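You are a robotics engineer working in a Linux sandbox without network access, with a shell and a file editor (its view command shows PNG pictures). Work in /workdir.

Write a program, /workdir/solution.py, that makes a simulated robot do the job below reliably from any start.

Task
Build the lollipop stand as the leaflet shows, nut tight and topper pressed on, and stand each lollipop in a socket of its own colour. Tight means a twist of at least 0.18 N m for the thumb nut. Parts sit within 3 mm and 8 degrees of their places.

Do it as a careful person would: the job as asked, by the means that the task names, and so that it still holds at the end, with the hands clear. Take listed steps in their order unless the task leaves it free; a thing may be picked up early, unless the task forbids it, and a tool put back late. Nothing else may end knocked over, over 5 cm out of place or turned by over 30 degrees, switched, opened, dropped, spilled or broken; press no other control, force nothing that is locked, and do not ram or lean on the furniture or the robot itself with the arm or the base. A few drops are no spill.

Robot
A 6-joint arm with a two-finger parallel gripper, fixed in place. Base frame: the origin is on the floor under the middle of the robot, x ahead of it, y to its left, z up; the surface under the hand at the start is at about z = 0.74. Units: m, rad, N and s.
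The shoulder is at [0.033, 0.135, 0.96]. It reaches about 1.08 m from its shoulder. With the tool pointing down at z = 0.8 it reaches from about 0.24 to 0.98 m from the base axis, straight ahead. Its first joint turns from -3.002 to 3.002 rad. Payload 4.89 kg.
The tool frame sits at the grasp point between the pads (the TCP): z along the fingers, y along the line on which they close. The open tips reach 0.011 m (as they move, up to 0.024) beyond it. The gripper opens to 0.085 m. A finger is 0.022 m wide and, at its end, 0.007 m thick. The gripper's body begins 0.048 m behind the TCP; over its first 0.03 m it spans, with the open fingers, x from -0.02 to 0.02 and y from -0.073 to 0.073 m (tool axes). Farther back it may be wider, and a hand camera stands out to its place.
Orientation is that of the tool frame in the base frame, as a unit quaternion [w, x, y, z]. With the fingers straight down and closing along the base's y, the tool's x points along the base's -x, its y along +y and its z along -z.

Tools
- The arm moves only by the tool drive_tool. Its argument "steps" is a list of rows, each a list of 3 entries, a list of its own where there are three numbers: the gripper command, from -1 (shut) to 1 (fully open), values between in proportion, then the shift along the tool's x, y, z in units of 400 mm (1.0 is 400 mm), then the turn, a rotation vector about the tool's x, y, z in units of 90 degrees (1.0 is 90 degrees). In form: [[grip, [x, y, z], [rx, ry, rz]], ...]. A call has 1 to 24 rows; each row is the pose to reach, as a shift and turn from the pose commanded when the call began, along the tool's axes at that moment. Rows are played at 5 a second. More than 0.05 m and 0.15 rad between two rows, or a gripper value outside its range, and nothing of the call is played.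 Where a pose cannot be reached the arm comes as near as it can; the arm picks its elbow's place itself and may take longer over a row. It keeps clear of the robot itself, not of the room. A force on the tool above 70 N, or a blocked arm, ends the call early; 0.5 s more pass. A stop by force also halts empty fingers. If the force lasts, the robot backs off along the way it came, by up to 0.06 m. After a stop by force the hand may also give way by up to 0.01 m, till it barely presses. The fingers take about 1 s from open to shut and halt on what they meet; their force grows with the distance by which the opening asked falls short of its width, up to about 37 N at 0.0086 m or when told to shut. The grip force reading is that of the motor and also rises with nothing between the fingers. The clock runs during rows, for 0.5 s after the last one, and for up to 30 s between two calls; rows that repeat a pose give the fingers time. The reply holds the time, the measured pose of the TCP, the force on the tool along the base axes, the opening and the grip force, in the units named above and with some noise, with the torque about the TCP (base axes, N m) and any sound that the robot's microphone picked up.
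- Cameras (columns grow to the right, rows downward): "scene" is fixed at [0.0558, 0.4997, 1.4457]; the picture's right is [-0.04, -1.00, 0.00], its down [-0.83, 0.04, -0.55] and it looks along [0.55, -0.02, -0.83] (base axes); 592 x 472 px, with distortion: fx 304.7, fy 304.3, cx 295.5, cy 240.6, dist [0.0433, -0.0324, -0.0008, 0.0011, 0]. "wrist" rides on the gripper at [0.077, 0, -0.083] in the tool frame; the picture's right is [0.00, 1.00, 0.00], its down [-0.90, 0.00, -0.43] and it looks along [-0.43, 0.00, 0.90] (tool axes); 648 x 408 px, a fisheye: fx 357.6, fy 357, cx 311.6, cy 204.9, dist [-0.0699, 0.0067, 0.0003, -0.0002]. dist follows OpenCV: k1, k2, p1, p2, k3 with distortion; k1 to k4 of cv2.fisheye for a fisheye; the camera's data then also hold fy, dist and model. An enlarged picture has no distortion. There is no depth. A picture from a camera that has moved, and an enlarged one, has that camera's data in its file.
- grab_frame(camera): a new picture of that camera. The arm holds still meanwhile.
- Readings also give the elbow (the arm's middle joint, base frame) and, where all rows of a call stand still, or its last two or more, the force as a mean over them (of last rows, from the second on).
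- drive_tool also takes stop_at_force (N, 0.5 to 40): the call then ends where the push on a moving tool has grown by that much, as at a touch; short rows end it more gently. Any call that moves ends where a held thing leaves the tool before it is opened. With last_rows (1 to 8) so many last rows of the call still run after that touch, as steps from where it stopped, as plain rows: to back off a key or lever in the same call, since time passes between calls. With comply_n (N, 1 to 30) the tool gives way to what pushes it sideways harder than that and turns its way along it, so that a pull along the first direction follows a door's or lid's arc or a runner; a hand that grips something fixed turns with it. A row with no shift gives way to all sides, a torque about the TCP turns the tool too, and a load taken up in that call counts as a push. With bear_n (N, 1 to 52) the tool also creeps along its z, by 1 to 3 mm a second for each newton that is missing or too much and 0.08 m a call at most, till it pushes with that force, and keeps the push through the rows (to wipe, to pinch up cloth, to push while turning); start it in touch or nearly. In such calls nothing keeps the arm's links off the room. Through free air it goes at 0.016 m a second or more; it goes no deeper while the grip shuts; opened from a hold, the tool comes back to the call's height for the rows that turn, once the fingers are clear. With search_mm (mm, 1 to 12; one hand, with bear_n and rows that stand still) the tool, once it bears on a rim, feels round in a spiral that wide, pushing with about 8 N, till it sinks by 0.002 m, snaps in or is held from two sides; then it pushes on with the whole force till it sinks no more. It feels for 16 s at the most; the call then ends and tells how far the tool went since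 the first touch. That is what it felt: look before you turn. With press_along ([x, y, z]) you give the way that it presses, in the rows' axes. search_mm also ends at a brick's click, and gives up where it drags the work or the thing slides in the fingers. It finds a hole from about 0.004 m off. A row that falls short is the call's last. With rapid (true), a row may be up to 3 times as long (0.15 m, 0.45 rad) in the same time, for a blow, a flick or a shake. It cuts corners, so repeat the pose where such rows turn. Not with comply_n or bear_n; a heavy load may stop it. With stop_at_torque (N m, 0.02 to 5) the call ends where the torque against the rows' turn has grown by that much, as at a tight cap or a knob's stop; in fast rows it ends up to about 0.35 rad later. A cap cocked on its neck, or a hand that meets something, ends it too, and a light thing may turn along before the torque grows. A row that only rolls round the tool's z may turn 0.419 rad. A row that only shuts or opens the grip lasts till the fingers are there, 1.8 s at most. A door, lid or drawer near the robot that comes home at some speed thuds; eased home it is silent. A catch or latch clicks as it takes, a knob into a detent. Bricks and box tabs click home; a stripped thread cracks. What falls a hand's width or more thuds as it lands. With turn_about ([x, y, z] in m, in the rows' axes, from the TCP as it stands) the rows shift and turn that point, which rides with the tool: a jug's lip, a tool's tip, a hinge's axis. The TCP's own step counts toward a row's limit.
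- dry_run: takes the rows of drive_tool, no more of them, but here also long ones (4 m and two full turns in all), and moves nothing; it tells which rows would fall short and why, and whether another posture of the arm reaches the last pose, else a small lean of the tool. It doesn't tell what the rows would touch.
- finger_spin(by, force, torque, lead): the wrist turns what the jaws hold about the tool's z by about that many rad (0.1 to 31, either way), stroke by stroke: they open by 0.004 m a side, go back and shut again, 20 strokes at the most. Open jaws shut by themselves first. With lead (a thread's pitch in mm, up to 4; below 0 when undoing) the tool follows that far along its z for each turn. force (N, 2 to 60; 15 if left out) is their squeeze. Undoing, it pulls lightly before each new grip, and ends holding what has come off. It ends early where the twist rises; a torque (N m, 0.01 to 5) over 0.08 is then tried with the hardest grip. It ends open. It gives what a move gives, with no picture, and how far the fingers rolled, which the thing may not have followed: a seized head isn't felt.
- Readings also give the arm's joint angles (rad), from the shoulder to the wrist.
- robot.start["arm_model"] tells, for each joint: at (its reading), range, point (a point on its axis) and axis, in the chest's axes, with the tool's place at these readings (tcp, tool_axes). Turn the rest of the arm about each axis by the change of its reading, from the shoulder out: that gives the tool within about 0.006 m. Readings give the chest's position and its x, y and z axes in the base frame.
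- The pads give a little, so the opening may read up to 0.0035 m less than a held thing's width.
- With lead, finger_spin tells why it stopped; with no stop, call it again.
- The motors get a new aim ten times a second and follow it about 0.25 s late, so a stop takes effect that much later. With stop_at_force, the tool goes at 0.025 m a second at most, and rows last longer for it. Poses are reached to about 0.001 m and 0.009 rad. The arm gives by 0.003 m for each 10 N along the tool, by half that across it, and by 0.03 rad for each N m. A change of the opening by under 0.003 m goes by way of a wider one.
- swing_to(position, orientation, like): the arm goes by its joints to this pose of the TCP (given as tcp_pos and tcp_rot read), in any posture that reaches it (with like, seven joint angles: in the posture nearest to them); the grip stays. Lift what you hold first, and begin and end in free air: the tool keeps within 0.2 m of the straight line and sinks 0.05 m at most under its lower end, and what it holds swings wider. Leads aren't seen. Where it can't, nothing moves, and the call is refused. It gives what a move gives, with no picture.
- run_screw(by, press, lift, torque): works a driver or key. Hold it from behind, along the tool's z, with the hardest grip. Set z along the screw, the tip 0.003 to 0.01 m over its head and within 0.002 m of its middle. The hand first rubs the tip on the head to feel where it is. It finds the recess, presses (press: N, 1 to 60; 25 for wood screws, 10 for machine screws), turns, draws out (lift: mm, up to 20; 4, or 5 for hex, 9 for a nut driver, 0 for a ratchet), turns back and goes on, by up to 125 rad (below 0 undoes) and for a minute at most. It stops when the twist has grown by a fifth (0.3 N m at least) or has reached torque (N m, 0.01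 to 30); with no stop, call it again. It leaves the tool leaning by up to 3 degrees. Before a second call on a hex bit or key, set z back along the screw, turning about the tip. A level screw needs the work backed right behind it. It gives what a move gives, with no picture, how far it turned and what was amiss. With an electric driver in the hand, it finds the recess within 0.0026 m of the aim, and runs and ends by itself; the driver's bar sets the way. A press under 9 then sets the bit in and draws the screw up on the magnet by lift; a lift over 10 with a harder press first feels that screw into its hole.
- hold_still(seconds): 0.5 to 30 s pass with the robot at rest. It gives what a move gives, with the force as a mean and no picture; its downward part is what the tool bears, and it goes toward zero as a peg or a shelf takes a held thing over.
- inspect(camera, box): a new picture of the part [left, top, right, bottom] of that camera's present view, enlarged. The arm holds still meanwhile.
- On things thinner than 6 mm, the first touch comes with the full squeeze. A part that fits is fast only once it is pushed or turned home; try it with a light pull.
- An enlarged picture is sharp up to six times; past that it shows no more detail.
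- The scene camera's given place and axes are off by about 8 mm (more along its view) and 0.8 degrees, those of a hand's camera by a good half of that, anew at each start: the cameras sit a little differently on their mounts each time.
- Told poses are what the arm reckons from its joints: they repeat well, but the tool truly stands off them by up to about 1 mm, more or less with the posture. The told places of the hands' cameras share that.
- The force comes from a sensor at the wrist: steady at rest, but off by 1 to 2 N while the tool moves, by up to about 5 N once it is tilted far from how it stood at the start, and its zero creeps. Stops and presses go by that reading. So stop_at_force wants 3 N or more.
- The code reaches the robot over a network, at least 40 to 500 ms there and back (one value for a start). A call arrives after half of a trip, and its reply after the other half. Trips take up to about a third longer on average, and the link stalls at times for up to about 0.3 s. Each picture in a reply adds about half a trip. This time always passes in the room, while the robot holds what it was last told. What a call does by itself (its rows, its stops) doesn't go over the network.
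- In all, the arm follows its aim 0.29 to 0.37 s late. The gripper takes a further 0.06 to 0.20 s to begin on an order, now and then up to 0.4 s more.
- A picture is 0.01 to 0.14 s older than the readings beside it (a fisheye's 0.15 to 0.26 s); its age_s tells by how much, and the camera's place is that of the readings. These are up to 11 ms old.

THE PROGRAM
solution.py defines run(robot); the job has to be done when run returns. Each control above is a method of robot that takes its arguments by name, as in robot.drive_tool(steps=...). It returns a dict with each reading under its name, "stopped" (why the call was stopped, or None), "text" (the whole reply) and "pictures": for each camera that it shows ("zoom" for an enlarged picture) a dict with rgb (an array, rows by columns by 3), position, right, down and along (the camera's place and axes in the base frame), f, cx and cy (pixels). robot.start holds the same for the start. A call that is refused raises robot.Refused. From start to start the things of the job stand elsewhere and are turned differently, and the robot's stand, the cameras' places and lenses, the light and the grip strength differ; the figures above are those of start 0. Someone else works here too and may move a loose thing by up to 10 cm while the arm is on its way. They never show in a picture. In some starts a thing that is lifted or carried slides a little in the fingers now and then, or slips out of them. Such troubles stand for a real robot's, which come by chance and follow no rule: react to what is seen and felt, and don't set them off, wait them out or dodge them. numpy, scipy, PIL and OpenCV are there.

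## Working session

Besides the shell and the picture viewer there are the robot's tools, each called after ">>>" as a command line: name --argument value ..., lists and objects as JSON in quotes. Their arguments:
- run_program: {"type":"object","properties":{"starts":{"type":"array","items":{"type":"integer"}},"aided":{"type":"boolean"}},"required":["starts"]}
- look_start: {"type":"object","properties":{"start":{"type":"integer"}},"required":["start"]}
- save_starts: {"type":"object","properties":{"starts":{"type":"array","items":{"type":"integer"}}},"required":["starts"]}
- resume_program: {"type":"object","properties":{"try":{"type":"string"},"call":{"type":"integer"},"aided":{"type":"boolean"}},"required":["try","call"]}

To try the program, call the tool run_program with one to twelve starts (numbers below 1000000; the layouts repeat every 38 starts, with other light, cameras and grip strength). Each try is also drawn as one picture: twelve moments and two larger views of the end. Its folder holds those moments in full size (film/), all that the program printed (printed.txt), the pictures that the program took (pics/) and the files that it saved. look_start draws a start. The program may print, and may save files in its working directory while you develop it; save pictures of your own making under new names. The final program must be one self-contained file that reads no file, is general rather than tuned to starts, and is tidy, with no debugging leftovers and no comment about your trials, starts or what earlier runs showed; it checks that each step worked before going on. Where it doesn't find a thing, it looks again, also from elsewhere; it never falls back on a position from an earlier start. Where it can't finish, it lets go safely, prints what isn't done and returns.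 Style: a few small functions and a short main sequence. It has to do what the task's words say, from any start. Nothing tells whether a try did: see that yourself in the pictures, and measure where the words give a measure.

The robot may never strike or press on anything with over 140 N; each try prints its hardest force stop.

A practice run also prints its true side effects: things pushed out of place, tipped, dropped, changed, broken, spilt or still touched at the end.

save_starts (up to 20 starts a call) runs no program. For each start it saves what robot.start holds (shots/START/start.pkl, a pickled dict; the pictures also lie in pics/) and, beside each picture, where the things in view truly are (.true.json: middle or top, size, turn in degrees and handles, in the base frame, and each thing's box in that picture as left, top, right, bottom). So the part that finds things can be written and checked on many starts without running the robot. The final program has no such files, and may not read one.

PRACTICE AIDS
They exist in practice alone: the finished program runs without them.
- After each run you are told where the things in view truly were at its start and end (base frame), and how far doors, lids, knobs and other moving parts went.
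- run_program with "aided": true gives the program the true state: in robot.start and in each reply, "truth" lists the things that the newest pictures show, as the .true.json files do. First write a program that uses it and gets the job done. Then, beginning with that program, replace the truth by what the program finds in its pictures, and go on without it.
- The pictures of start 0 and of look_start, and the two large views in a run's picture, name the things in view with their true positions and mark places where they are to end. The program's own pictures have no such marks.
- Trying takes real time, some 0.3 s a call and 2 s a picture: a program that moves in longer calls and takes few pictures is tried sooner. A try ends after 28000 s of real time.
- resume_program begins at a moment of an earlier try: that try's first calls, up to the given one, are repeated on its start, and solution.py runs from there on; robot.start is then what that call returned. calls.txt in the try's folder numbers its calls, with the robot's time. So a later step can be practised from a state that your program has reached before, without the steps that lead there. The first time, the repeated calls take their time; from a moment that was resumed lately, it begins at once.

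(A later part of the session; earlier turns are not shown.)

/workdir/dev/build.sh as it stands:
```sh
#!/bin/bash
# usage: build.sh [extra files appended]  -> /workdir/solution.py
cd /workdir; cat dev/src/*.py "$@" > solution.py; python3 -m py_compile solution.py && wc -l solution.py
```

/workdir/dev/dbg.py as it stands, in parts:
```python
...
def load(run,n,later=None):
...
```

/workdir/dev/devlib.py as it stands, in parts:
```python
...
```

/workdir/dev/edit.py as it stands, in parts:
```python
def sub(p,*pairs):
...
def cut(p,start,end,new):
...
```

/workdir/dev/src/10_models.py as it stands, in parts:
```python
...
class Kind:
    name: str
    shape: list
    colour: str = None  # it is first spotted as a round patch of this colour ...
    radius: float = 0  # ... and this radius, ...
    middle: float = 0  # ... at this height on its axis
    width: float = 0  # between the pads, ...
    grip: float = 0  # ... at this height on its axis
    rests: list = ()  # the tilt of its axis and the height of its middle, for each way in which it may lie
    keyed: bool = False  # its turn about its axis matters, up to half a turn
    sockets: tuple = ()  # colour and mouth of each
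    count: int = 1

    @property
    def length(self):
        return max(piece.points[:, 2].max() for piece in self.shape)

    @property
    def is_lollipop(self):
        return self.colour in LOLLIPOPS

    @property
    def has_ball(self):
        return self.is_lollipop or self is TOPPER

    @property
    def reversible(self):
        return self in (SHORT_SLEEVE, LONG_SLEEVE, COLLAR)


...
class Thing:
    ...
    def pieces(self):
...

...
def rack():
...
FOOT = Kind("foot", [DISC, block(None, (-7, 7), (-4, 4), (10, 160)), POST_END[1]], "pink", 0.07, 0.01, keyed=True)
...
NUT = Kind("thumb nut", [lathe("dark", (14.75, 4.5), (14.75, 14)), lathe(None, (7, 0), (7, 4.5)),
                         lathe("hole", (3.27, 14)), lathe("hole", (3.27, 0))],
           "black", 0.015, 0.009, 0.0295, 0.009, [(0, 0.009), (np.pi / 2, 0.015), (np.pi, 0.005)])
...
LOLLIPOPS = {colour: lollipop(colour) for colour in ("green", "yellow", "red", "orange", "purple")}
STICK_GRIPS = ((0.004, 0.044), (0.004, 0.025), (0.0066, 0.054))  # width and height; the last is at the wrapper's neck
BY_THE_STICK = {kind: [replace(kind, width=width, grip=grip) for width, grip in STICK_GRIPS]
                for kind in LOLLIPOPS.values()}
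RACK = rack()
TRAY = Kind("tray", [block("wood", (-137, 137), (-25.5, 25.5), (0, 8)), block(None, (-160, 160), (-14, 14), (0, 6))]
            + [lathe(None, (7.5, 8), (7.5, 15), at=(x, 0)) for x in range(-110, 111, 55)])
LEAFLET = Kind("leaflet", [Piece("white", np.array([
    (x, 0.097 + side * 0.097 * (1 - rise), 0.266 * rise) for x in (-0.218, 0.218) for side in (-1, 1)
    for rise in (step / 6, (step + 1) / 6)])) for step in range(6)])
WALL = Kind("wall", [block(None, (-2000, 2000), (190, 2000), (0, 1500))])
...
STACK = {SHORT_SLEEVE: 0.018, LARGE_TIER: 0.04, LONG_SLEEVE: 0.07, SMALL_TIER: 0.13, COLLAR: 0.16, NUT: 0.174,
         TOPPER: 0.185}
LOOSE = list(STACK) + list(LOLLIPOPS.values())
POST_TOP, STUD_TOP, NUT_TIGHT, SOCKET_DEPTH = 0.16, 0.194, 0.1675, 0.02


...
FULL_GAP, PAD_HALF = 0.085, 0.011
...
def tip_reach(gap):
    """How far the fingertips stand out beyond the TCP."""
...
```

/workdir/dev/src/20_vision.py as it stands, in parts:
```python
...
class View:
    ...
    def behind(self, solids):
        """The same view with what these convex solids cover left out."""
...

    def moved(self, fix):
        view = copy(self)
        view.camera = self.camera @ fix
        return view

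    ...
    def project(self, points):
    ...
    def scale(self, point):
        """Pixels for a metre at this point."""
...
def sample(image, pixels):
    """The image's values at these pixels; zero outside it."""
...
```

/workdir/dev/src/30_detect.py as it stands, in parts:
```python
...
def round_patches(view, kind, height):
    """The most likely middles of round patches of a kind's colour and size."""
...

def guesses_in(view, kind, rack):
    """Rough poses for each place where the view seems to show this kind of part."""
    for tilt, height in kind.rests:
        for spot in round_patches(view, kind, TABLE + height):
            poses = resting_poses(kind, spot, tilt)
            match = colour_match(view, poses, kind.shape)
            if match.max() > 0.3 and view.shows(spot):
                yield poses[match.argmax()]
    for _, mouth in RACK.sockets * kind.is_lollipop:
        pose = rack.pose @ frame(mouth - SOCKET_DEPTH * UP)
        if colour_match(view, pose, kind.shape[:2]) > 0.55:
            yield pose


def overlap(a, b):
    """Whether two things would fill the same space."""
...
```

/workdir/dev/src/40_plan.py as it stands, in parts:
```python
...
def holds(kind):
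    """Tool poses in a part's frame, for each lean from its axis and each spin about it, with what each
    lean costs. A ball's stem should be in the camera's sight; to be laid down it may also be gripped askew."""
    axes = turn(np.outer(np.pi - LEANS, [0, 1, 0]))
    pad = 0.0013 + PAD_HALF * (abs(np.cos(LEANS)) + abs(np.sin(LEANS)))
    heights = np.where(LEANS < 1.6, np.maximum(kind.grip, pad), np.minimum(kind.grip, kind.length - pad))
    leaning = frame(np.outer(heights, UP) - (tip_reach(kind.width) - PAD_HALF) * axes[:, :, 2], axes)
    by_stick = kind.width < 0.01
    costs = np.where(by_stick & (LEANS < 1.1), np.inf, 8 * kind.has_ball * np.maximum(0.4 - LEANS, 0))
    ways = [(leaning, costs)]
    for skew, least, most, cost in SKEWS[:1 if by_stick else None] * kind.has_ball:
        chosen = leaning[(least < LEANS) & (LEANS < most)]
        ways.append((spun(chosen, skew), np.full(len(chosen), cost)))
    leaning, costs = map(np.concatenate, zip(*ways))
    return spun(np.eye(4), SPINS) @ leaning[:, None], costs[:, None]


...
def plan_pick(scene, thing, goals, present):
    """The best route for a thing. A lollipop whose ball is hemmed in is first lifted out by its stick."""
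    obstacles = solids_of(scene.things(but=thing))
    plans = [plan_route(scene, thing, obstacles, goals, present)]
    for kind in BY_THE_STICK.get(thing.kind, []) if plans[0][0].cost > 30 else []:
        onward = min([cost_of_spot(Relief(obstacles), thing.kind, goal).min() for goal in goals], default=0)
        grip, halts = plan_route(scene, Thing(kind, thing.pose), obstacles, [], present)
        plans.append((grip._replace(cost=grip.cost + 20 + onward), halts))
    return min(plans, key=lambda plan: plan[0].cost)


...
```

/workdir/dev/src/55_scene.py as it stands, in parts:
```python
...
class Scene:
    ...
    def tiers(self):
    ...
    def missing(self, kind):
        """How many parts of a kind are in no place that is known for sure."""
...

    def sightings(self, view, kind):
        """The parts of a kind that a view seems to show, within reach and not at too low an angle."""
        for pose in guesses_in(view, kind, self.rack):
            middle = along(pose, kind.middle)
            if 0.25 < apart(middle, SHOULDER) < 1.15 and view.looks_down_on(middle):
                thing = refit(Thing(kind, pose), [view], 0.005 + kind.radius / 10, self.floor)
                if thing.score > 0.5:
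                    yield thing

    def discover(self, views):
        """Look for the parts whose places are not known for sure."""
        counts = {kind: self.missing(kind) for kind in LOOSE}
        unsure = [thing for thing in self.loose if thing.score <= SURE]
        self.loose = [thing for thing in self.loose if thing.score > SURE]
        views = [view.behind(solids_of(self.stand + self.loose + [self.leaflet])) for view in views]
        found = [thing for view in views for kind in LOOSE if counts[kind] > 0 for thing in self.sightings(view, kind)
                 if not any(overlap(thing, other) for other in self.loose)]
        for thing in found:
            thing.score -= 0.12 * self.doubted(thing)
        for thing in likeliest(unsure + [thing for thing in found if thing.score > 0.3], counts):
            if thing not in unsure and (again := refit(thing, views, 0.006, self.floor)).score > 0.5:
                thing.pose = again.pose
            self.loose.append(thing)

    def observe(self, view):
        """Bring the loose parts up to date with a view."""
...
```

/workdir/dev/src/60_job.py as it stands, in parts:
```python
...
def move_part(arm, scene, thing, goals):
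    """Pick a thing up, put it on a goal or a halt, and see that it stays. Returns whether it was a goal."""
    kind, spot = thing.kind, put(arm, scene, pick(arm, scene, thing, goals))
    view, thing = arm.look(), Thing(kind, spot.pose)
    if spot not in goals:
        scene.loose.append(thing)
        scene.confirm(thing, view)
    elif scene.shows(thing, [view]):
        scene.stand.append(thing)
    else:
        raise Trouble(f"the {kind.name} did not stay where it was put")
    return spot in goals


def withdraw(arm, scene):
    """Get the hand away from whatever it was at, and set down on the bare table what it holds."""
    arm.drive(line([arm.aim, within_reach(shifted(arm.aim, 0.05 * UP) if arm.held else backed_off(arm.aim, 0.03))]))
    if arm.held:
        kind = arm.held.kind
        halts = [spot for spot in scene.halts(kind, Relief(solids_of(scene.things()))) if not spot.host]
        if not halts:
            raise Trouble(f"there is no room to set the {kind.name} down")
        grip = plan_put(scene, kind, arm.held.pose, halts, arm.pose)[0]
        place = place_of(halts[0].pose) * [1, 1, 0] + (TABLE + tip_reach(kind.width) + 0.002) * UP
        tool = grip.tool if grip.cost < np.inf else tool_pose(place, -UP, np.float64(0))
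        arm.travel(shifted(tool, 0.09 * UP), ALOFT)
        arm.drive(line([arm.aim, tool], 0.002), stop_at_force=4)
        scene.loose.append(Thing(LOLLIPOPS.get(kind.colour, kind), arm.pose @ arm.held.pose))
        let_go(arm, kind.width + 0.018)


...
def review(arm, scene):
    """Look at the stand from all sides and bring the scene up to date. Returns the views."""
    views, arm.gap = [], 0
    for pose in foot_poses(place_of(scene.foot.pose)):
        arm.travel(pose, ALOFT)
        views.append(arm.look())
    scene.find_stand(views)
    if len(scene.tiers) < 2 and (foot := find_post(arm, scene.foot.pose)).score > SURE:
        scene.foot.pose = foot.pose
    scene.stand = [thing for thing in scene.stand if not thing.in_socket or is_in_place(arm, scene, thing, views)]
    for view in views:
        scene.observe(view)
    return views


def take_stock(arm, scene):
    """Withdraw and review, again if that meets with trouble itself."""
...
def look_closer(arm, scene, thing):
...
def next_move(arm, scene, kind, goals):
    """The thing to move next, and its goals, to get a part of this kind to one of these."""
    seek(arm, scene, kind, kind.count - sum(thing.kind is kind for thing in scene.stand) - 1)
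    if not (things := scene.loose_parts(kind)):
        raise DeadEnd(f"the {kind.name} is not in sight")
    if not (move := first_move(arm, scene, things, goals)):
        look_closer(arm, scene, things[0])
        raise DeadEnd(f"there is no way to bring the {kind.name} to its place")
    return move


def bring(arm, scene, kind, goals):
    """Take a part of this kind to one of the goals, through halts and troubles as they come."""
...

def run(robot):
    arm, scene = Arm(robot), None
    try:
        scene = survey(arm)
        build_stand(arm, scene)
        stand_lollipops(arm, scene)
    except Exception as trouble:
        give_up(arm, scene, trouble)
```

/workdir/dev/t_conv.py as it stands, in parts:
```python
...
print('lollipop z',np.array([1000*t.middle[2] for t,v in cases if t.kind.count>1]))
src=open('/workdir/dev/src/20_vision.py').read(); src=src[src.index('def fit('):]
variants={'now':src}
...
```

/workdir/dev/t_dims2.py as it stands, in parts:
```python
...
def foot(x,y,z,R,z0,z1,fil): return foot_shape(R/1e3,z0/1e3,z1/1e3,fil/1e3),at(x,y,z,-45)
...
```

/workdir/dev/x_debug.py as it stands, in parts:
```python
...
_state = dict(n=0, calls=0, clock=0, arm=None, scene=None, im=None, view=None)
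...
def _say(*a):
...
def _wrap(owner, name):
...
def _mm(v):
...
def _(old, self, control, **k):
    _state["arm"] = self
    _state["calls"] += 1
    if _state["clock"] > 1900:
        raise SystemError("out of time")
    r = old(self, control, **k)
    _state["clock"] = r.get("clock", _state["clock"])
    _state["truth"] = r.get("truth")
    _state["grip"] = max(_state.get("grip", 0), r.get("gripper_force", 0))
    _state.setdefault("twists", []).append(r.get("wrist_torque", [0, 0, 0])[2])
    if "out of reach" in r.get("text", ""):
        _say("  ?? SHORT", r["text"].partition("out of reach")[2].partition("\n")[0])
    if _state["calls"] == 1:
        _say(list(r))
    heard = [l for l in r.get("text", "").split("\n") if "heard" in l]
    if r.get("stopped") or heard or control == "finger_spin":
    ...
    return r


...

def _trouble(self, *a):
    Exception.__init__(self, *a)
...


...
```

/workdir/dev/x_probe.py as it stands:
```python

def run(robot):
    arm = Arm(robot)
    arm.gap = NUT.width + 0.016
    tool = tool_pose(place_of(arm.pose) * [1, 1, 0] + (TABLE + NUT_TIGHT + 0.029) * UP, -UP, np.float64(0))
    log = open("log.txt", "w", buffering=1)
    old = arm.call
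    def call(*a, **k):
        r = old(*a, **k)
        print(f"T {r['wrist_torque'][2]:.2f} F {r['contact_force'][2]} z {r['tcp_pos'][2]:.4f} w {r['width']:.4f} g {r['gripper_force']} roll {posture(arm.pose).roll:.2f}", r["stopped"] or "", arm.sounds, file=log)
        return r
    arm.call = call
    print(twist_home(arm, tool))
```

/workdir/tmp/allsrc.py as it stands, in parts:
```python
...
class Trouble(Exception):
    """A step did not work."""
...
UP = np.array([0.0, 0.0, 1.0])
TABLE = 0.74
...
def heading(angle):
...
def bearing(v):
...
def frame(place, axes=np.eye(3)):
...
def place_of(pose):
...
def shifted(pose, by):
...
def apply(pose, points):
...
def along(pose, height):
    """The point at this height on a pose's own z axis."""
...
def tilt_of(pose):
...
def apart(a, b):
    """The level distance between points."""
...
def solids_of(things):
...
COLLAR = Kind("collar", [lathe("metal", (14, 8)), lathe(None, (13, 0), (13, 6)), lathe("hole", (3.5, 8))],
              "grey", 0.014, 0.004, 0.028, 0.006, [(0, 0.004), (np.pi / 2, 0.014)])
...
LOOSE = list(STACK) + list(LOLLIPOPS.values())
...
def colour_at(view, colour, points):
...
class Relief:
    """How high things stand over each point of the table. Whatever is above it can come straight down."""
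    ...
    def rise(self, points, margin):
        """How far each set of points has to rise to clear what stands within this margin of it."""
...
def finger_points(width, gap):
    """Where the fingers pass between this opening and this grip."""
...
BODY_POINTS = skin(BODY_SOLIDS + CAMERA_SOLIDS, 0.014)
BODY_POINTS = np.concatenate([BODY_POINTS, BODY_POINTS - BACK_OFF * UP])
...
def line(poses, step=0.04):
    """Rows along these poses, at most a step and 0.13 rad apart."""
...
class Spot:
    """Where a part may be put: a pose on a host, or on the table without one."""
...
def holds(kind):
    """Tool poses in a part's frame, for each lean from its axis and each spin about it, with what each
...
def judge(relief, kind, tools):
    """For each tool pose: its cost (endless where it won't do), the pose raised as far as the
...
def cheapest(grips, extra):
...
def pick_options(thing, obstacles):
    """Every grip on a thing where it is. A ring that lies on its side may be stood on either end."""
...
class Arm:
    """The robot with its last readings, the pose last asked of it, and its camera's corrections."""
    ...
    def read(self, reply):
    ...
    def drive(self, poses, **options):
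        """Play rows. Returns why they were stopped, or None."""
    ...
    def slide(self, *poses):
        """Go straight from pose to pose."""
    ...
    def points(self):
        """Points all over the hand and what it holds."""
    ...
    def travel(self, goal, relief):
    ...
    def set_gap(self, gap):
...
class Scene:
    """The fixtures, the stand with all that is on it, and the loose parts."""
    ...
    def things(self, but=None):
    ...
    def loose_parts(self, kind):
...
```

View /workdir/tmp/a.png

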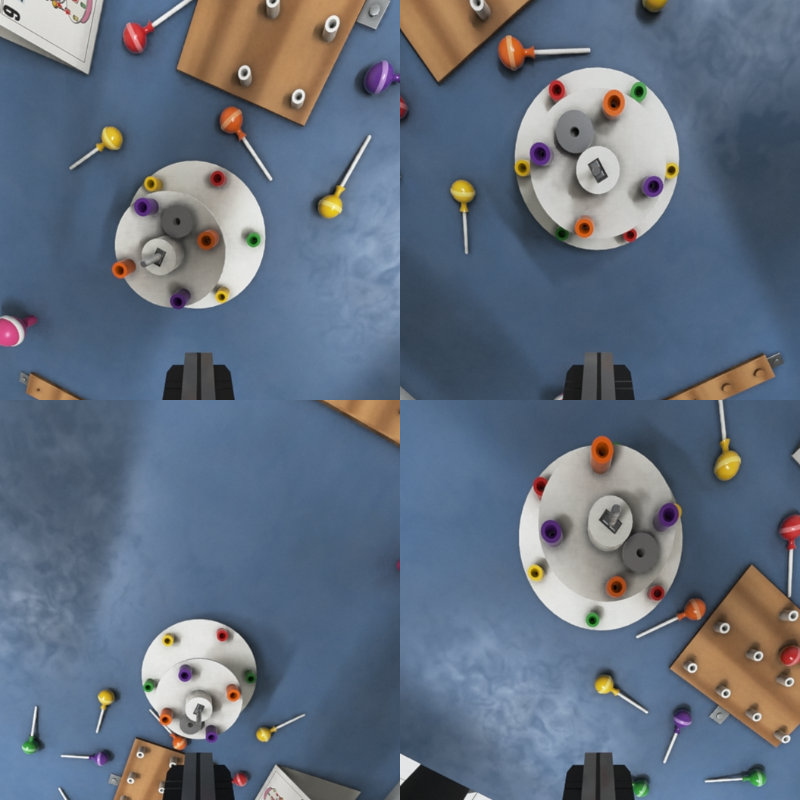

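```bash
cd /workdir/dev
python3 - <<'EOF'
from edit import *
sub('20_vision.py',
('''    def moved(self, fix):''','''    def against(self, points):
        """The same view, in which grey has to be darker than the pale surface at these points."""
        view, light = copy(self), self.rgb.mean(2)
        pale = np.percentile(sample(light * (1 - self.blind), self.project(points)), 75)
        view.masks = dict(self.masks, grey=self.masks["dark"] & (light < 0.8 * pale))
        return view

    def moved(self, fix):'''))
sub('30_detect.py',
('''def guesses_in(view, kind, rack):
    """Rough poses for each place where the view seems to show this kind of part."""
    for tilt, height in kind.rests:
        for spot in round_patches(view, kind, TABLE + height):
''','''def guesses_in(view, kind, level):
    """Rough poses for each place where the view seems to show this kind of part, resting at this level."""
    for tilt, height in kind.rests:
        for spot in round_patches(view, kind, level + height):
'''),
('''                yield poses[match.argmax()]
    for _, mouth''','''                yield poses[match.argmax()]


def guesses_in_rack(view, kind, rack):
    for _, mouth'''))
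sub('55_scene.py',
('''    def sightings(self, view, kind):
        """The parts of a kind that a view seems to show, within reach and not at too low an angle."""
        for pose in guesses_in(view, kind, self.rack):
            middle = along(pose, kind.middle)
''','''    def sightings(self, view, kind, tier=None):
        """The parts of a kind that a view seems to show on the table, or fallen on to a tier: within reach
        and not at too low an angle."""
        if tier:
            plate = tier.middle + 0.7 * tier.kind.radius * heading(np.arange(40) * np.pi / 20)
            poses = [pose for pose in guesses_in(view.against(plate), kind, tier.middle[2])
                     if apart(along(pose, kind.middle), tier.middle) < tier.kind.radius + 0.003]
        else:
            poses = [*guesses_in(view, kind, TABLE), *guesses_in_rack(view, kind, self.rack)]
        for pose in poses:
            middle = along(pose, kind.middle)
'''),
('''    def discover(self, views):
        """Look for the parts whose places are not known for sure."""
''','''    def discover(self, views, tier=None):
        """Look for the parts whose places are not known for sure, on the table or on a tier."""
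'''),
('''        views = [view.behind(solids_of(self.stand + self.loose + [self.leaflet])) for view in views]
        found = [thing for view in views for kind in LOOSE if counts[kind] > 0 for thing in self.sightings(view, kind)
                 if not any(overlap(thing, other) for other in self.loose)]
''','''        known = [points for points in solids_of(self.stand + self.loose + [self.leaflet])
                 if not tier or points[:, 2].max() > tier.middle[2] + 0.004]
        views = [view.behind(known) for view in views]
        found = [thing for view in views for kind in LOOSE if counts[kind] > 0
                 for thing in self.sightings(view, kind, tier) if not any(overlap(thing, other) for other in self.loose)]
'''))
sub('60_job.py',
('''        scene.observe(view)
    return views
''','''        scene.observe(view)
    for tier in scene.tiers:
        scene.discover(views, tier)
    return views
'''))
EOF
cat > t_tier.py <<'EOF'
from dbg import *
import time
run=sys.argv[1]; ns=list(map(int,sys.argv[2:]))
L=[load(run,n) for n in ns]; sc=load(run,ns[-1]+1)[1]; views=[l[2] for l in L]
sc.loose=[t for t in sc.loose if t.kind is not COLLAR]
print([k.name for k in LOOSE if sc.missing(k)>0])
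for tier in sc.tiers:
    known=[p for p in solids_of(sc.stand+sc.loose+[sc.leaflet]) if p[:,2].max()>tier.middle[2]+0.004]
    for v in views:
        t0=time.time()
        print(tier.kind.name,[(t.kind.name,(t.middle*1000).round(),round(t.score,2)) for k in LOOSE for t in sc.sightings(v.behind(known),k,tier)],round(time.time()-t0,1))
EOF
python3 t_tier.py 037_start877 36 37 38 39 40 | sed -e 's/array//g' -e 's/  */ /g'
```

```text
['collar']
large tier [] 0.3
large tier [] 0.2
large tier [] 0.2
large tier [] 0.3
large tier [] 0.2
small tier [] 0.3
small tier [('collar', ([587., 490., 879.]), 0.9)] 0.2
small tier [('collar', ([586., 490., 879.]), 0.84), ('collar', ([576., 522., 879.]), 0.56)] 0.3
small tier [] 0.3
small tier [] 0.2
```

```bash
cd /workdir/dev; python3 - <<'EOF'
from edit import *
sub('20_vision.py',
('''    def against(self, points):
        """The same view, in which grey has to be darker than the pale surface at these points."""
        view, light = copy(self), self.rgb.mean(2)
        pale = np.percentile(sample(light * (1 - self.blind), self.project(points)), 75)
        view.masks = dict(self.masks, grey=self.masks["dark"] & (light < 0.8 * pale))
        return view
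''','''    def on_white(self, point):
        """The same view for a white ground near this point, where grey is a small patch darker than its surround."""
        view, light = copy(self), cv2.blur(self.rgb.mean(2), (3, 3))
        ground = cv2.morphologyEx(light, cv2.MORPH_CLOSE, np.ones(2 * [int(0.032 * self.scale(point))]))
        view.masks = dict(self.masks, grey=self.masks["dark"] & (light < 0.85 * ground))
        return view
'''))
sub('55_scene.py',
('''            plate = tier.middle + 0.7 * tier.kind.radius * heading(np.arange(40) * np.pi / 20)
            poses = [pose for pose in guesses_in(view.against(plate), kind, tier.middle[2])
''','''            poses = [pose for pose in guesses_in(view.on_white(tier.middle), kind, tier.middle[2])
'''))
EOF
python3 t_tier.py 037_start877 36 37 38 39 40 | sed -e 's/array//g' -e 's/  */ /g' | grep -v '\[\]'; grep -n find_stand ../runs/037_start877/log.txt | cut -c1-30 | head -4; python3 - <<'EOF'
import sys; sys.argv=['x']
from dbg import *
ims=[]
for n in (36,37,38,39,40):
    arm,sc,v=load('037_start877',n); tier=sc.tiers[1]
    known=[p for p in solids_of(sc.stand+sc.loose+[sc.leaflet]) if p[:,2].max()>tier.middle[2]+0.004]
    w=v.behind(known).on_white(tier.middle)
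    x,y=np.meshgrid(np.linspace(-.07,.07,200),np.linspace(-.07,.07,200)); g=tier.middle+np.stack([x,y,0*x+.004],-1)
    im=np.clip(sample(w.rgb,w.project(g)),0,255).astype('u1')[...,::-1].copy(); m=colour_at(w,'grey',g)
    ims.append(np.vstack([im,np.repeat((m*255).astype('u1')[...,None],3,2)]))
cv2.imwrite('/workdir/tmp/a.png',np.hstack(ims))
EOF
```

```text
['collar']
small tier [('collar', ([587., 490., 879.]), 0.9)] 0.3
54:[ 128  292.2]   #40 find_st
85:[ 201  436.8]   #75 find_st
102:[ 266  566.6]   #106 find_
126:[ 333  707.4]   #138 find_
```

View /workdir/tmp/a.png

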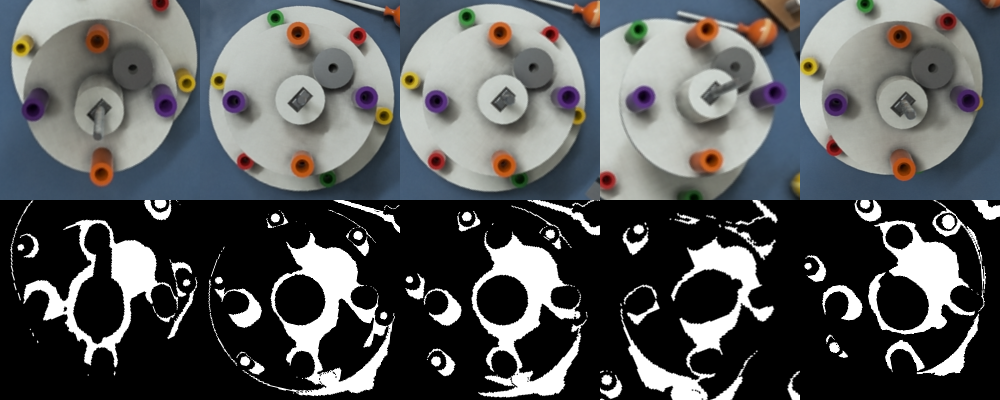

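```bash
cd /workdir/dev; python3 - <<'EOF'
from edit import *
cut('20_vision.py','    def on_white(','    def moved(','')
sub('55_scene.py',
('''            poses = [pose for pose in guesses_in(view.on_white(tier.middle), kind, tier.middle[2])
''','''            poses = [pose for pose in guesses_in(view, BY_THE_HOLE.get(kind, kind), tier.middle[2])
'''))
sub('10_models.py',
('''RACK = rack()
''','''BY_THE_HOLE = {COLLAR: replace(COLLAR, colour="black", radius=0.0035)}  # how it is spotted on white
RACK = rack()
'''))
EOF
sed -n '/def behind/,/def depth/p' src/20_vision.py
python3 t_tier.py 037_start877 36 37 38 39 40 | sed -e 's/array//g' -e 's/  */ /g' | grep -v '\[\]';  python3 t_tier.py 037_start877 71 72 73 74 75 | sed -e 's/array//g' -e 's/  */ /g' | grep -v '\[\]'
```

```text
    def behind(self, solids):
        """The same view with what these convex solids cover left out."""
        view = copy(self)
        view.blind = self.blind.copy()
        for points in solids:
            pixels = self.project(points.reshape(-1, 3)).clip(-9000, 9000)
            cv2.fillConvexPoly(view.blind, cv2.convexHull(pixels.round().astype(np.int32)), 1)
        return view

    def moved(self, fix):
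        view = copy(self)
        view.camera = self.camera @ fix
        return view

    def depth(self, points):
['collar']
small tier [('collar', ([587., 490., 879.]), 0.53)] 0.2
small tier [('collar', ([587., 490., 879.]), 0.88)] 0.2
small tier [('collar', ([586., 490., 879.]), 0.84)] 0.2
small tier [('collar', ([586., 490., 879.]), 0.92)] 0.2
small tier [('collar', ([585., 490., 880.]), 0.59)] 0.2
['collar']
small tier [('collar', ([587., 490., 879.]), 0.56)] 0.3
small tier [('collar', ([586., 490., 879.]), 0.88)] 0.2
small tier [('collar', ([587., 490., 879.]), 0.92)] 0.2
small tier [('collar', ([586., 490., 879.]), 1.0)] 0.2
small tier [('collar', ([586., 490., 880.]), 0.64)] 0.2
```

```bash
cd /workdir/dev; python3 - <<'EOF'
from edit import *
sub('10_models.py',
('''RACK = rack()
''','''FINGERTIPS = replace(COLLAR, name="fingertips", width=0, grip=0)  # nothing, held by the very ends of shut fingers
RACK = rack()
'''))
sub('60_job.py',
('''        scene.observe(view)
    for tier in scene.tiers:
        scene.discover(views, tier)
    return views
''','''        scene.observe(view)
    return views
'''),
('''def withdraw(arm, scene):''','''def draw_out(arm, scene, thing, tier):
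    """Press the shut fingers on a thing that has fallen on to a tier, and draw it to the rim between two sockets."""
    mouths = apply(tier.pose, [mouth for _, mouth in tier.kind.sockets])
    outward = heading(bearing(mouths[np.argsort(apart(mouths, thing.middle))[:2]].mean(0) - tier.middle))
    way = (tier.middle + (tier.kind.radius - 0.008) * outward - thing.middle) * [1, 1, 0]
    tools = frame(thing.middle + (thing.middle - tier.middle) * UP) @ holds(FINGERTIPS)[0]
    relief = Relief(solids_of(scene.things(but=thing)))
    press = cheapest(judge(relief, FINGERTIPS, tools), judge(relief, FINGERTIPS, shifted(tools, way)).cost)
    if press.cost < np.inf:
        arm.gap = 0
        arm.travel(shifted(press.tool, 0.02 * UP), scene.relief())
        scene.loose.remove(thing)
        if arm.drive(line([arm.aim, shifted(press.tool, -0.008 * UP)], 0.0015), stop_at_force=4):
            rows = 3 * [arm.aim] + line([arm.aim, shifted(arm.aim, way)], 0.002)
            arm.drive(rows, bear_n=4, press_along=(-arm.aim[2, :3]).tolist())
        arm.slide(shifted(arm.aim, 0.02 * UP))
        raise Trouble(f"the {thing.kind.name} has fallen on to the {tier.kind.name}")


def withdraw(arm, scene):'''),
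('''        look_closer(arm, scene, things[0])
        raise DeadEnd''','''        look_closer(arm, scene, things[0])
        for tier in scene.tiers:
            if apart(things[0].middle, tier.middle) < tier.kind.radius and 0 < (things[0].middle - tier.middle)[2] < 0.03:
                draw_out(arm, scene, things[0], tier)
        raise DeadEnd'''),
('''                        scene.stand.append(thing)
                        return
''','''                        scene.stand.append(thing)
                        return
                for tier in scene.tiers:
                    scene.discover(views, tier)
'''))
s=open('x_debug.py').read()
s=s.replace('''def _trouble(self, *a):''','''@_wrap(globals(), "draw_out")
def _(old, arm, scene, thing, tier):
    _say("?? DRAW OUT", thing.kind.name, _mm(thing.middle - tier.middle))
    old(arm, scene, thing, tier)
    _say("?? no way to draw out")


@_wrap(Scene, "discover")
def _(old, self, views, tier=None):
    known = list(self.loose)
    old(self, views, tier)
    if tier and (new := [t for t in self.loose if t not in known]):
        _say("?? ON TIER", [(t.kind.name, _mm(t.middle - tier.middle).round(), round(t.score, 2)) for t in new])


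def _trouble(self, *a):''')
open('x_debug.py','w').write(s)
open('x_resume.py','w').write('''

def _restore(robot, path):
    d = _pickle.load(open(path, "rb"))
    kinds = {k.name: k for k in LOOSE + [FOOT, RACK, TRAY, LEAFLET, WALL]}
    un = lambda l: [Thing(kinds[n], p) for n, p in l]
    arm = Arm(robot)
    arm.fix, arm.balance, arm.gap = d["fix"], d["balance"], 0
    sc = Scene.__new__(Scene)
    sc.rack, sc.tray, sc.leaflet, sc.wall = un(d["scene"]["fixtures"])
    sc.stand, sc.loose, sc.bare, sc.doubts, sc.failed_grips = un(d["scene"]["stand"]), un(d["scene"]["loose"]), d["scene"]["bare"], [], []
    sc.foot, sc.floor = sc.stand[0], Relief([sc.rack.pieces[0].points, sc.tray.pieces[0].points])
    _state["scene"] = sc
    return arm, sc
''')
open('x_probe.py','w').write('''

def run(robot):
    arm, scene = _restore(robot, "/workdir/runs/037_start877/shots/040.pkl")
    try:
        views = take_stock(arm, scene)
        for tier in scene.tiers:
            scene.discover(views, tier)
        globals()["TRIES"] = 5
        bring(arm, scene, COLLAR, [Spot(frame(0.16 * UP), scene.foot, STUD_TOP - 0.16)])
    except Exception:
        _say(_tb.format_exc())
''')
EOF
./build.sh dev/x_debug.py dev/x_resume.py dev/x_probe.py
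```

```text
2143 solution.py
```

>>> resume_program --try "037_start877" --call 128

```text
start 877: the program ran to its end; ended at 501 s after 91 calls; force stops 0; side effects: none; picture: runs/038_start877/film.png
truly, at the start (base frame, m): stand foot middle [0.564, 0.511, 0.837], turned -48.0 degrees; large tier middle [0.364, 0.625, 0.755], turned -83.0 degrees; small tier middle [0.607, 0.695, 0.755], turned 156.0 degrees; short sleeve middle [0.171, 0.703, 0.751], turned 168.0 degrees; long sleeve middle [0.489, 0.897, 0.753], turned 78.0 degrees; collar middle [0.137, 0.652, 0.744], turned -143.0 degrees; lollipop middle [0.798, 0.465, 0.748], turned -172.0 degrees; lollipop middle [0.567, 0.326, 0.748], turned -137.0 degrees; lollipop middle [0.548, 0.193, 0.748], turned 52.0 degrees; lollipop middle [0.827, 0.33, 0.756], turned -119.0 degrees; lollipop middle [0.716, 0.605, 0.748], turned 0.0 degrees; lollipop middle [0.726, 0.154, 0.748], turned 90.0 degrees; lollipop middle [0.926, 0.241, 0.748], turned 109.0 degrees; lollipop middle [0.641, 0.416, 0.748], turned 109.0 degrees; lollipop middle [0.634, 0.247, 0.748], turned 160.0 degrees; lollipop middle [0.869, 0.419, 0.748], turned 31.0 degrees
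truly, at the end (base frame, m): stand foot middle [0.564, 0.511, 0.837], turned -48.0 degrees; large tier middle [0.565, 0.511, 0.795], turned -48.0 degrees; small tier middle [0.564, 0.511, 0.886], turned 132.0 degrees; long sleeve middle [0.564, 0.512, 0.84], turned -93.0 degrees; collar middle [0.595, 0.477, 0.877], turned 146.0 degrees; lollipop middle [0.798, 0.465, 0.748], turned -172.0 degrees; lollipop middle [0.567, 0.326, 0.748], turned -137.0 degrees; lollipop middle [0.548, 0.193, 0.748], turned 52.0 degrees; lollipop middle [0.827, 0.33, 0.756], turned -119.0 degrees; lollipop middle [0.716, 0.605, 0.748], turned 0.0 degrees; lollipop middle [0.726, 0.154, 0.748], turned 90.0 degrees; lollipop middle [0.926, 0.241, 0.748], turned 109.0 degrees; lollipop middle [0.641, 0.416, 0.748], turned 109.0 degrees; lollipop middle [0.634, 0.247, 0.748], turned 160.0 degrees; lollipop middle [0.869, 0.419, 0.748], turned 31.0 degrees; thumb nut middle [0.238, 0.856, 0.747], turned -108.0 degrees
```

```bash
cd /workdir/dev; sed -e 's/array//g' -e 's/  */ /g' ../runs/038_start877/log.txt | grep -v -E 'find_stand|observe|shows' | cut -c1-150 | head -40
```

```text
[ 1 293.7] ['stopped', 'text', 'clock', 'tcp_pos', 'tcp_rot', 'contact_force', 'wrist_torque', 'width', 'gripper_force', 'joint angles', 'elbow', "joi
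[ 12 317.9] ?? ON TIER [('collar', ([ 23., -22., 4.]), 0.92)]
[ 15 326.9] #6 confirm collar s 0.74 moved [ 0.1 -0.3 -0. ] tilt 0
[ 15 326.9] ?? DRAW OUT collar [ 23. -22.1 3.7]
[ 17 335.6] drive_tool STOP stopped in row 19 F [0.5, 0.8, 1.6] z 0.9076 w 0.0 
[ 19 339.8] !! TROUBLE the collar has fallen on to the small tier
[ 31 363.6] ?? ON TIER [('collar', ([ 31., -34., 3.]), 0.88)]
[ 34 372.7] #12 confirm collar s 0.71 moved [ 0.2 -0.1 -0. ] tilt 0
[ 34 372.7] !! TROUBLE the collar is not where it was
[ 46 395.2] ?? ON TIER [('collar', ([ 31., -34., 3.]), np.float64(0.76))]
[ 49 404.1] #18 confirm collar s 0.76 moved [ 0.1 -0.3 -0. ] tilt 0
[ 49 404.1] ?? DRAW OUT collar [ 31.3 -33.9 3.2]
[ 51 412.1] drive_tool STOP stopped in row 18 F [0.9, 0.9, 1.3] z 0.9054 w 0.0 
[ 53 414.9] !! TROUBLE the collar has fallen on to the small tier
[ 65 437.9] ?? ON TIER [('collar', ([ 32., -35., 3.]), np.float64(0.84))]
[ 68 447.1] #24 confirm collar s 0.71 moved [-0.2 -0.4 -0.1] tilt 0
[ 68 447.1] ?? DRAW OUT collar [ 31.5 -35.4 3.1]
[ 70 455.1] drive_tool STOP stopped in row 18 F [0.3, 0.4, 2.3] z 0.9052 w 0.0 
[ 72 457.9] !! TROUBLE the collar has fallen on to the small tier
[ 84 480.8] ?? ON TIER [('collar', ([ 32., -35., 3.]), np.float64(0.82))]
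[ 87 490.1] #30 confirm collar s 0.76 moved [-0.3 -0.6 -0.1] tilt 0
[ 87 490.1] ?? DRAW OUT collar [ 31.3 -35.4 3. ]
[ 89 498.0] drive_tool STOP stopped in row 18 F [0.1, 0.3, 1.2] z 0.9054 w 0.0 
[ 91 500.8] !! TROUBLE the collar has fallen on to the small tier
[ 91 500.8] !! TROUBLE the collar has fallen on to the small tier
[ 91 500.8] Traceback (most recent call last):
 File "solution.py", line 2141, in run
 bring(arm, scene, COLLAR, [Spot(frame(0.16 * UP), scene.foot, STUD_TOP - 0.16)])
 ~~~~~^^^^^^^^^^^^^^^^^^^^^^^^^^^^^^^^^^^^^^^^^^^^^^^^^^^^^^^^^^^^^^^^^^^^^^^^^^^
 File "solution.py", line 1691, in bring
 raise Trouble(failure or f"the {kind.name} was set down too often")
<run_path>.Trouble: the collar has fallen on to the small tier
```

```bash
cd /workdir/dev; python3 - <<'EOF'
from edit import *
sub('10_models.py',
('''    count: int = 1
''','''    count: int = 1
    aside: float = 0  # how far off its axis the middle of the pads lies
'''),
('''BY_THE_STICK = {kind: [replace(kind, width=width, grip=grip) for width, grip in STICK_GRIPS]
                for kind in LOLLIPOPS.values()}
''','''OTHER_GRIPS = {kind: [replace(kind, width=width, grip=grip) for width, grip in STICK_GRIPS]
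               for kind in LOLLIPOPS.values()} | {kind: [replace(kind, aside=0.007)] for kind in (COLLAR, NUT)}
'''),
('''LOOSE = list(STACK) + list(LOLLIPOPS.values())
''','''LOOSE = list(STACK) + list(LOLLIPOPS.values())
NAMED = {kind.name: kind for kind in LOOSE}
'''))
sub('40_plan.py',
('''    leaning = frame(np.outer(heights, UP) - (tip_reach(kind.width) - PAD_HALF) * axes[:, :, 2], axes)
''','''    middles = np.outer(heights, UP) + [kind.aside, 0, 0]
    leaning = frame(middles - (tip_reach(kind.width) - PAD_HALF) * axes[:, :, 2], axes)
'''),
('''    """The best route for a thing. A lollipop whose ball is hemmed in is first lifted out by its stick."""''',
'''    """The best route for a thing. One that is hemmed in is first lifted out by its stick or with the pads' edge."""'''),
('BY_THE_STICK.get','OTHER_GRIPS.get'))
sub('60_job.py',
('Thing(LOLLIPOPS.get(kind.colour, kind), arm.pose @ arm.held.pose)','Thing(NAMED[kind.name], arm.pose @ arm.held.pose)'))
EOF
grep -n BY_THE_STICK *.py src/*.py | cut -c1-60; ./build.sh dev/x_debug.py dev/x_resume.py dev/x_probe.py
```

```text
t_env.py:9:        c=min(pick_options(Thing(kk,t.pose),[]).c
2146 solution.py
```

>>> resume_program --try "037_start877" --call 128

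```text
start 877: the program ran to its end; ended at 494 s after 85 calls; force stops 0; side effects: none; picture: runs/039_start877/film.png
truly, at the start (base frame, m): stand foot middle [0.564, 0.511, 0.837], turned -48.0 degrees; large tier middle [0.364, 0.625, 0.755], turned -83.0 degrees; small tier middle [0.607, 0.695, 0.755], turned 156.0 degrees; short sleeve middle [0.171, 0.703, 0.751], turned 168.0 degrees; long sleeve middle [0.489, 0.897, 0.753], turned 78.0 degrees; collar middle [0.137, 0.652, 0.744], turned -143.0 degrees; lollipop middle [0.798, 0.465, 0.748], turned -172.0 degrees; lollipop middle [0.567, 0.326, 0.748], turned -137.0 degrees; lollipop middle [0.548, 0.193, 0.748], turned 52.0 degrees; lollipop middle [0.827, 0.33, 0.756], turned -119.0 degrees; lollipop middle [0.716, 0.605, 0.748], turned 0.0 degrees; lollipop middle [0.726, 0.154, 0.748], turned 90.0 degrees; lollipop middle [0.926, 0.241, 0.748], turned 109.0 degrees; lollipop middle [0.641, 0.416, 0.748], turned 109.0 degrees; lollipop middle [0.634, 0.247, 0.748], turned 160.0 degrees; lollipop middle [0.869, 0.419, 0.748], turned 31.0 degrees
truly, at the end (base frame, m): stand foot middle [0.564, 0.511, 0.837], turned -48.0 degrees; large tier middle [0.565, 0.511, 0.795], turned -48.0 degrees; small tier middle [0.564, 0.511, 0.886], turned 132.0 degrees; long sleeve middle [0.564, 0.512, 0.84], turned -93.0 degrees; collar middle [0.595, 0.478, 0.877], turned 146.0 degrees; lollipop middle [0.798, 0.465, 0.748], turned -172.0 degrees; lollipop middle [0.567, 0.326, 0.748], turned -137.0 degrees; lollipop middle [0.548, 0.193, 0.748], turned 52.0 degrees; lollipop middle [0.827, 0.33, 0.756], turned -119.0 degrees; lollipop middle [0.716, 0.605, 0.748], turned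 0.0 degrees; lollipop middle [0.726, 0.154, 0.748], turned 90.0 degrees; lollipop middle [0.926, 0.241, 0.748], turned 109.0 degrees; lollipop middle [0.641, 0.416, 0.748], turned 109.0 degrees; lollipop middle [0.634, 0.247, 0.748], turned 160.0 degrees; lollipop middle [0.869, 0.419, 0.748], turned 31.0 degrees; thumb nut middle [0.238, 0.856, 0.747], turned -108.0 degrees
```

```bash
cd /workdir/dev; sed -e 's/array//g' -e 's/  */ /g' ../runs/039_start877/log.txt | grep -E 'confirm|DRAW|PICK|grasp' | cut -c1-110 | head -12; cat > t_x.py <<'EOF'
from dbg import *
arm,sc,v=load('039_start877',int(sys.argv[1]))
t=sc.loose_parts(COLLAR)[0]; tier=sc.tiers[1]
print(apply(inv(tier.pose),t.middle)*1000, np.degrees(tilt_of(t.pose)), np.degrees(tilt_of(tier.pose)), tier.middle*1000)
ob=solids_of(sc.things(but=t)); R=Relief(ob)
for k in [COLLAR]+OTHER_GRIPS[COLLAR]:
    print(k.aside, pick_options(Thing(k,t.pose),ob).cost.min())
    tools=t.pose@holds(k)[0][:4]
    print((R.rise(apply(tools,finger_points(k.width,k.width+0.007)),0.002)*1000+1.2).round(0)[1].astype(int))
    print((R.rise(apply(tools,BODY_POINTS),0.008)*1000).round(0)[1].astype(int))
EOF
python3 t_x.py 17
```

```text
[ 15 328.1] #6 confirm collar s 0.71 moved [ 0.2 0.1 -0. ] tilt 0
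[ 29 360.6] #12 confirm collar s 0.68 moved [-0.1 -0.1 -0. ] tilt 0
[ 29 360.6] ?? DRAW OUT collar [ 22.9 -21.9 3.7]
[ 48 407.8] #18 confirm collar s 0.73 moved [-0.1 -0.2 -0. ] tilt 0
[ 48 407.8] ?? DRAW OUT collar [ 31.3 -33.3 3.1]
[ 64 441.5] PICK collar [595. 478. 879.] tilt 0 goals 1
[ 66 450.0] #24 confirm collar s 0.88 moved [-0.7 0.6 -0.2] tilt 0
[ 81 483.7] #30 confirm collar s 0.69 moved [ 0.2 -0.1 -0. ] tilt 0
[ 81 483.7] ?? DRAW OUT collar [ 31.3 -34.5 3. ]Traceback (most recent call last):
  File "/workdir/dev/t_x.py", line 3, in <module>
    t=sc.loose_parts(COLLAR)[0]; tier=sc.tiers[1]
      ~~~~~~~~~~~~~~~~~~~~~~^^^
IndexError: list index out of range
```

```bash
cd /workdir/dev; python3 t_x.py 18; python3 t_x.py 24 | head -1;  sed -e 's/array//g' -e 's/  */ /g' ../runs/039_start877/log.txt | grep -A4 PICK | cut -c1-110; python3 dbg.py 039_start877 18 24; python3 -c "
import cv2; i=cv2.imread('/workdir/tmp/a.png'); cv2.imwrite('/workdir/tmp/a.png',i[100:560,:1296])"
```

```text
[[-45.6  -1.    8.2]] 0.013811652369581864 0.016129652436208102 [563.4 511.9 875.7]
0 inf
[21 21 25 25 21 21 21 25 21 20 20 16 20 20 20 20 20 20 21 21 25 25 21 21 21 25 21 20 20 16 20 20 20 20 20 20]
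[-28 -28 -28 -28 -28 -28 -28 -28 -28 -28 -34 -34 -34 -47 -34 -34 -34 -34 -28 -28 -28 -28 -28 -28 -28 -28 -28 -28 -34 -34 -34 -47 -34 -34 -34 -34]
0.007 inf
[21 21 21 21 21 21 25 25 26 26 21 21 21 21 21 21 21 21 26 26 25 25 21 21 21 21 21 20 16 16 20 16 20 20 20 20]
[-34 -34 -28 -28 -28 -28 -28 -28 -28 -28 -34 -34 -34 -34 -34 -34 -34 -28 -28 -28 -28 -28 -28 -28 -28 -28 -34 -34 -34 -54 -54 -42 -42 -54 -54 -34]
[[-46.3  -0.4   8.4]] 0.017523937014772294 0.06958738909841611 [563.6 511.9 876.1]
[ 64 441.5] PICK collar [595. 478. 879.] tilt 0 goals 1
[ 66 450.0] #24 confirm collar s 0.88 moved [-0.7 0.6 -0.2] tilt 0
[ 66 450.0] !! TROUBLE there is no way to grip the collar
[ 78 475.2] #29 find_stand [0.81, 0.94, 0.64] [(([-0. , 0.1, -0. ]), -0.0), (([-0. , 0.1, -0.2]), -0.0), (([-0
[ 81 483.7] #30 confirm collar s 0.69 moved [ 0.2 -0.1 -0. ] tilt 0
```

View /workdir/tmp/a.png

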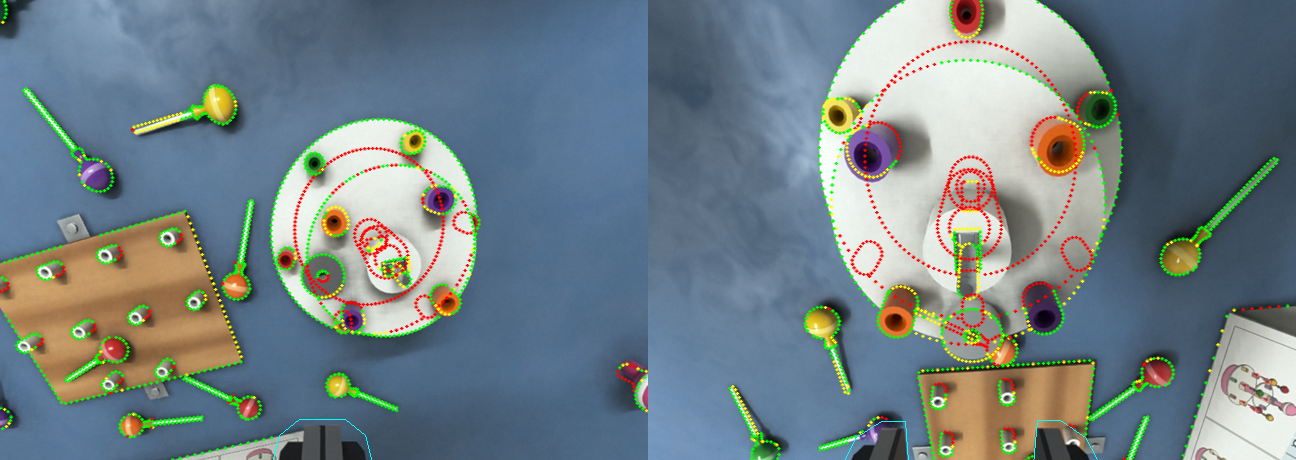

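```bash
cd /workdir/dev; python3 - <<'EOF'
from edit import *
sub('10_models.py',('aside=0.007','aside=0.009'))
sub('60_job.py',('(tier.kind.radius - 0.008) * outward','(tier.kind.radius - 0.006) * outward'))
EOF
for n in 18 24 30; do python3 t_x.py $n | grep '^0.009'; done; ./build.sh dev/x_debug.py dev/x_resume.py dev/x_probe.py
```

```text
0.009 2.198460692477917
0.009 0.894438572603435
0.009 2.1883746204157264
2146 solution.py
```

>>> resume_program --try "037_start877" --call 128

```text
start 877: the program ran to its end; ended at 420 s after 59 calls; force stops 0; side effects: none; picture: runs/040_start877/film.png
truly, at the start (base frame, m): stand foot middle [0.564, 0.511, 0.837], turned -48.0 degrees; large tier middle [0.364, 0.625, 0.755], turned -83.0 degrees; small tier middle [0.607, 0.695, 0.755], turned 156.0 degrees; short sleeve middle [0.171, 0.703, 0.751], turned 168.0 degrees; long sleeve middle [0.489, 0.897, 0.753], turned 78.0 degrees; collar middle [0.137, 0.652, 0.744], turned -143.0 degrees; lollipop middle [0.798, 0.465, 0.748], turned -172.0 degrees; lollipop middle [0.567, 0.326, 0.748], turned -137.0 degrees; lollipop middle [0.548, 0.193, 0.748], turned 52.0 degrees; lollipop middle [0.827, 0.33, 0.756], turned -119.0 degrees; lollipop middle [0.716, 0.605, 0.748], turned 0.0 degrees; lollipop middle [0.726, 0.154, 0.748], turned 90.0 degrees; lollipop middle [0.926, 0.241, 0.748], turned 109.0 degrees; lollipop middle [0.641, 0.416, 0.748], turned 109.0 degrees; lollipop middle [0.634, 0.247, 0.748], turned 160.0 degrees; lollipop middle [0.869, 0.419, 0.748], turned 31.0 degrees
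truly, at the end (base frame, m): stand foot middle [0.564, 0.511, 0.837], turned -48.0 degrees; large tier middle [0.565, 0.511, 0.795], turned -48.0 degrees; small tier middle [0.564, 0.512, 0.885], turned 132.0 degrees; long sleeve middle [0.564, 0.512, 0.84], turned -93.0 degrees; collar middle [0.564, 0.512, 0.904], turned 150.0 degrees; lollipop middle [0.798, 0.465, 0.748], turned -172.0 degrees; lollipop middle [0.567, 0.326, 0.748], turned -137.0 degrees; lollipop middle [0.548, 0.193, 0.748], turned 52.0 degrees; lollipop middle [0.827, 0.33, 0.756], turned -119.0 degrees; lollipop middle [0.716, 0.605, 0.748], turned 0.0 degrees; lollipop middle [0.726, 0.154, 0.748], turned 90.0 degrees; lollipop middle [0.926, 0.241, 0.748], turned 109.0 degrees; lollipop middle [0.641, 0.416, 0.748], turned 109.0 degrees; lollipop middle [0.634, 0.247, 0.748], turned 160.0 degrees; lollipop middle [0.869, 0.419, 0.748], turned 31.0 degrees; thumb nut middle [0.238, 0.856, 0.747], turned -108.0 degrees
```

```bash
cd /workdir; cp -r dev/src tmp/src_v6; ls -d runs/0{15,23,25,26,27,30,31,32,33,37}_* | wc -l; cat runs/0{15,23,25,26,27,30,31,32,33,37}_*/log.txt | grep -o 'the [a-z ]* slipped out' | sed -e 's/the [a-z]* lollipop/lollipop/' | sort | uniq -c; cat runs/0{25,26,27,30,31,32,33,37}_*/log.txt | grep 'left the tool' | sed -e 's/.*in row \([0-9]*\).* z \([0-9.]*\) w.*/\1:\2/' | tr '\n' ' '; cat > dev/x_stress.py <<'EOF'


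_rng, _dropped = np.random.default_rng(int(_os.getcwd().split("start")[-1])), {}
_state["cap"] = 3200


@_wrap(Arm, "move")
def _(old, self, rows):
    scene = _state["scene"]
    if self.held and scene and len(rows) > 10 and apart(place_of(rows[-1]), scene.foot.middle) < 0.15:
        name = self.held.kind.name
        near = [i for i, row in enumerate(rows[:-1]) if i > 3 and apart(along(row @ self.held.pose, self.held.kind.middle), scene.foot.middle) < 0.1]
        chance = 0.25 if self.held.kind.keyed else 0.5 if self.held.kind.is_lollipop else 0.6
        if near and _dropped.get(name, 0) < self.held.kind.count:
            _dropped[name] = _dropped.get(name, 0) + 1
            if _rng.random() < chance:
                i = _rng.choice(near)
                self.drive(rows[:i])
                _say("?? DROP", name, _mm(along(self.pose @ self.held.pose, self.held.kind.middle) - scene.foot.middle).round())
                self.gap = self.held.kind.width + 0.014
                self.drive(2 * [rows[i]])
                self.set_gap(0)
    return old(self, rows)
EOF
sed -i 's/_state\["clock"\] > 1900/_state["clock"] > _state.get("cap", 1900)/' dev/x_debug.py; dev/build.sh dev/x_debug.py dev/x_stress.py
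```

```text
73
     13 lollipop slipped out
      2 the collar slipped out
      2 the large tier slipped out
      1 the long sleeve slipped out
      1 the short sleeve slipped out
      2 the topper slipped out
4:0.9915 1:0.9917 [ 101  225.9] !! TROUBLE stopped in row 1: the held thing left the tool; the commanded pose is now the measured one 8:0.9738 17:0.9807 9:0.97 9:0.9378 20:0.9194 15:1.0665 11:1.0224 13:0.8925 18:0.862 14:0.855 15:1.0005 16:0.9795 17:0.7965 20:0.8456 2143 solution.py
cat: 'runs/026_*/log.txt': No such file or directory
cat: 'runs/026_*/log.txt': No such file or directory
```

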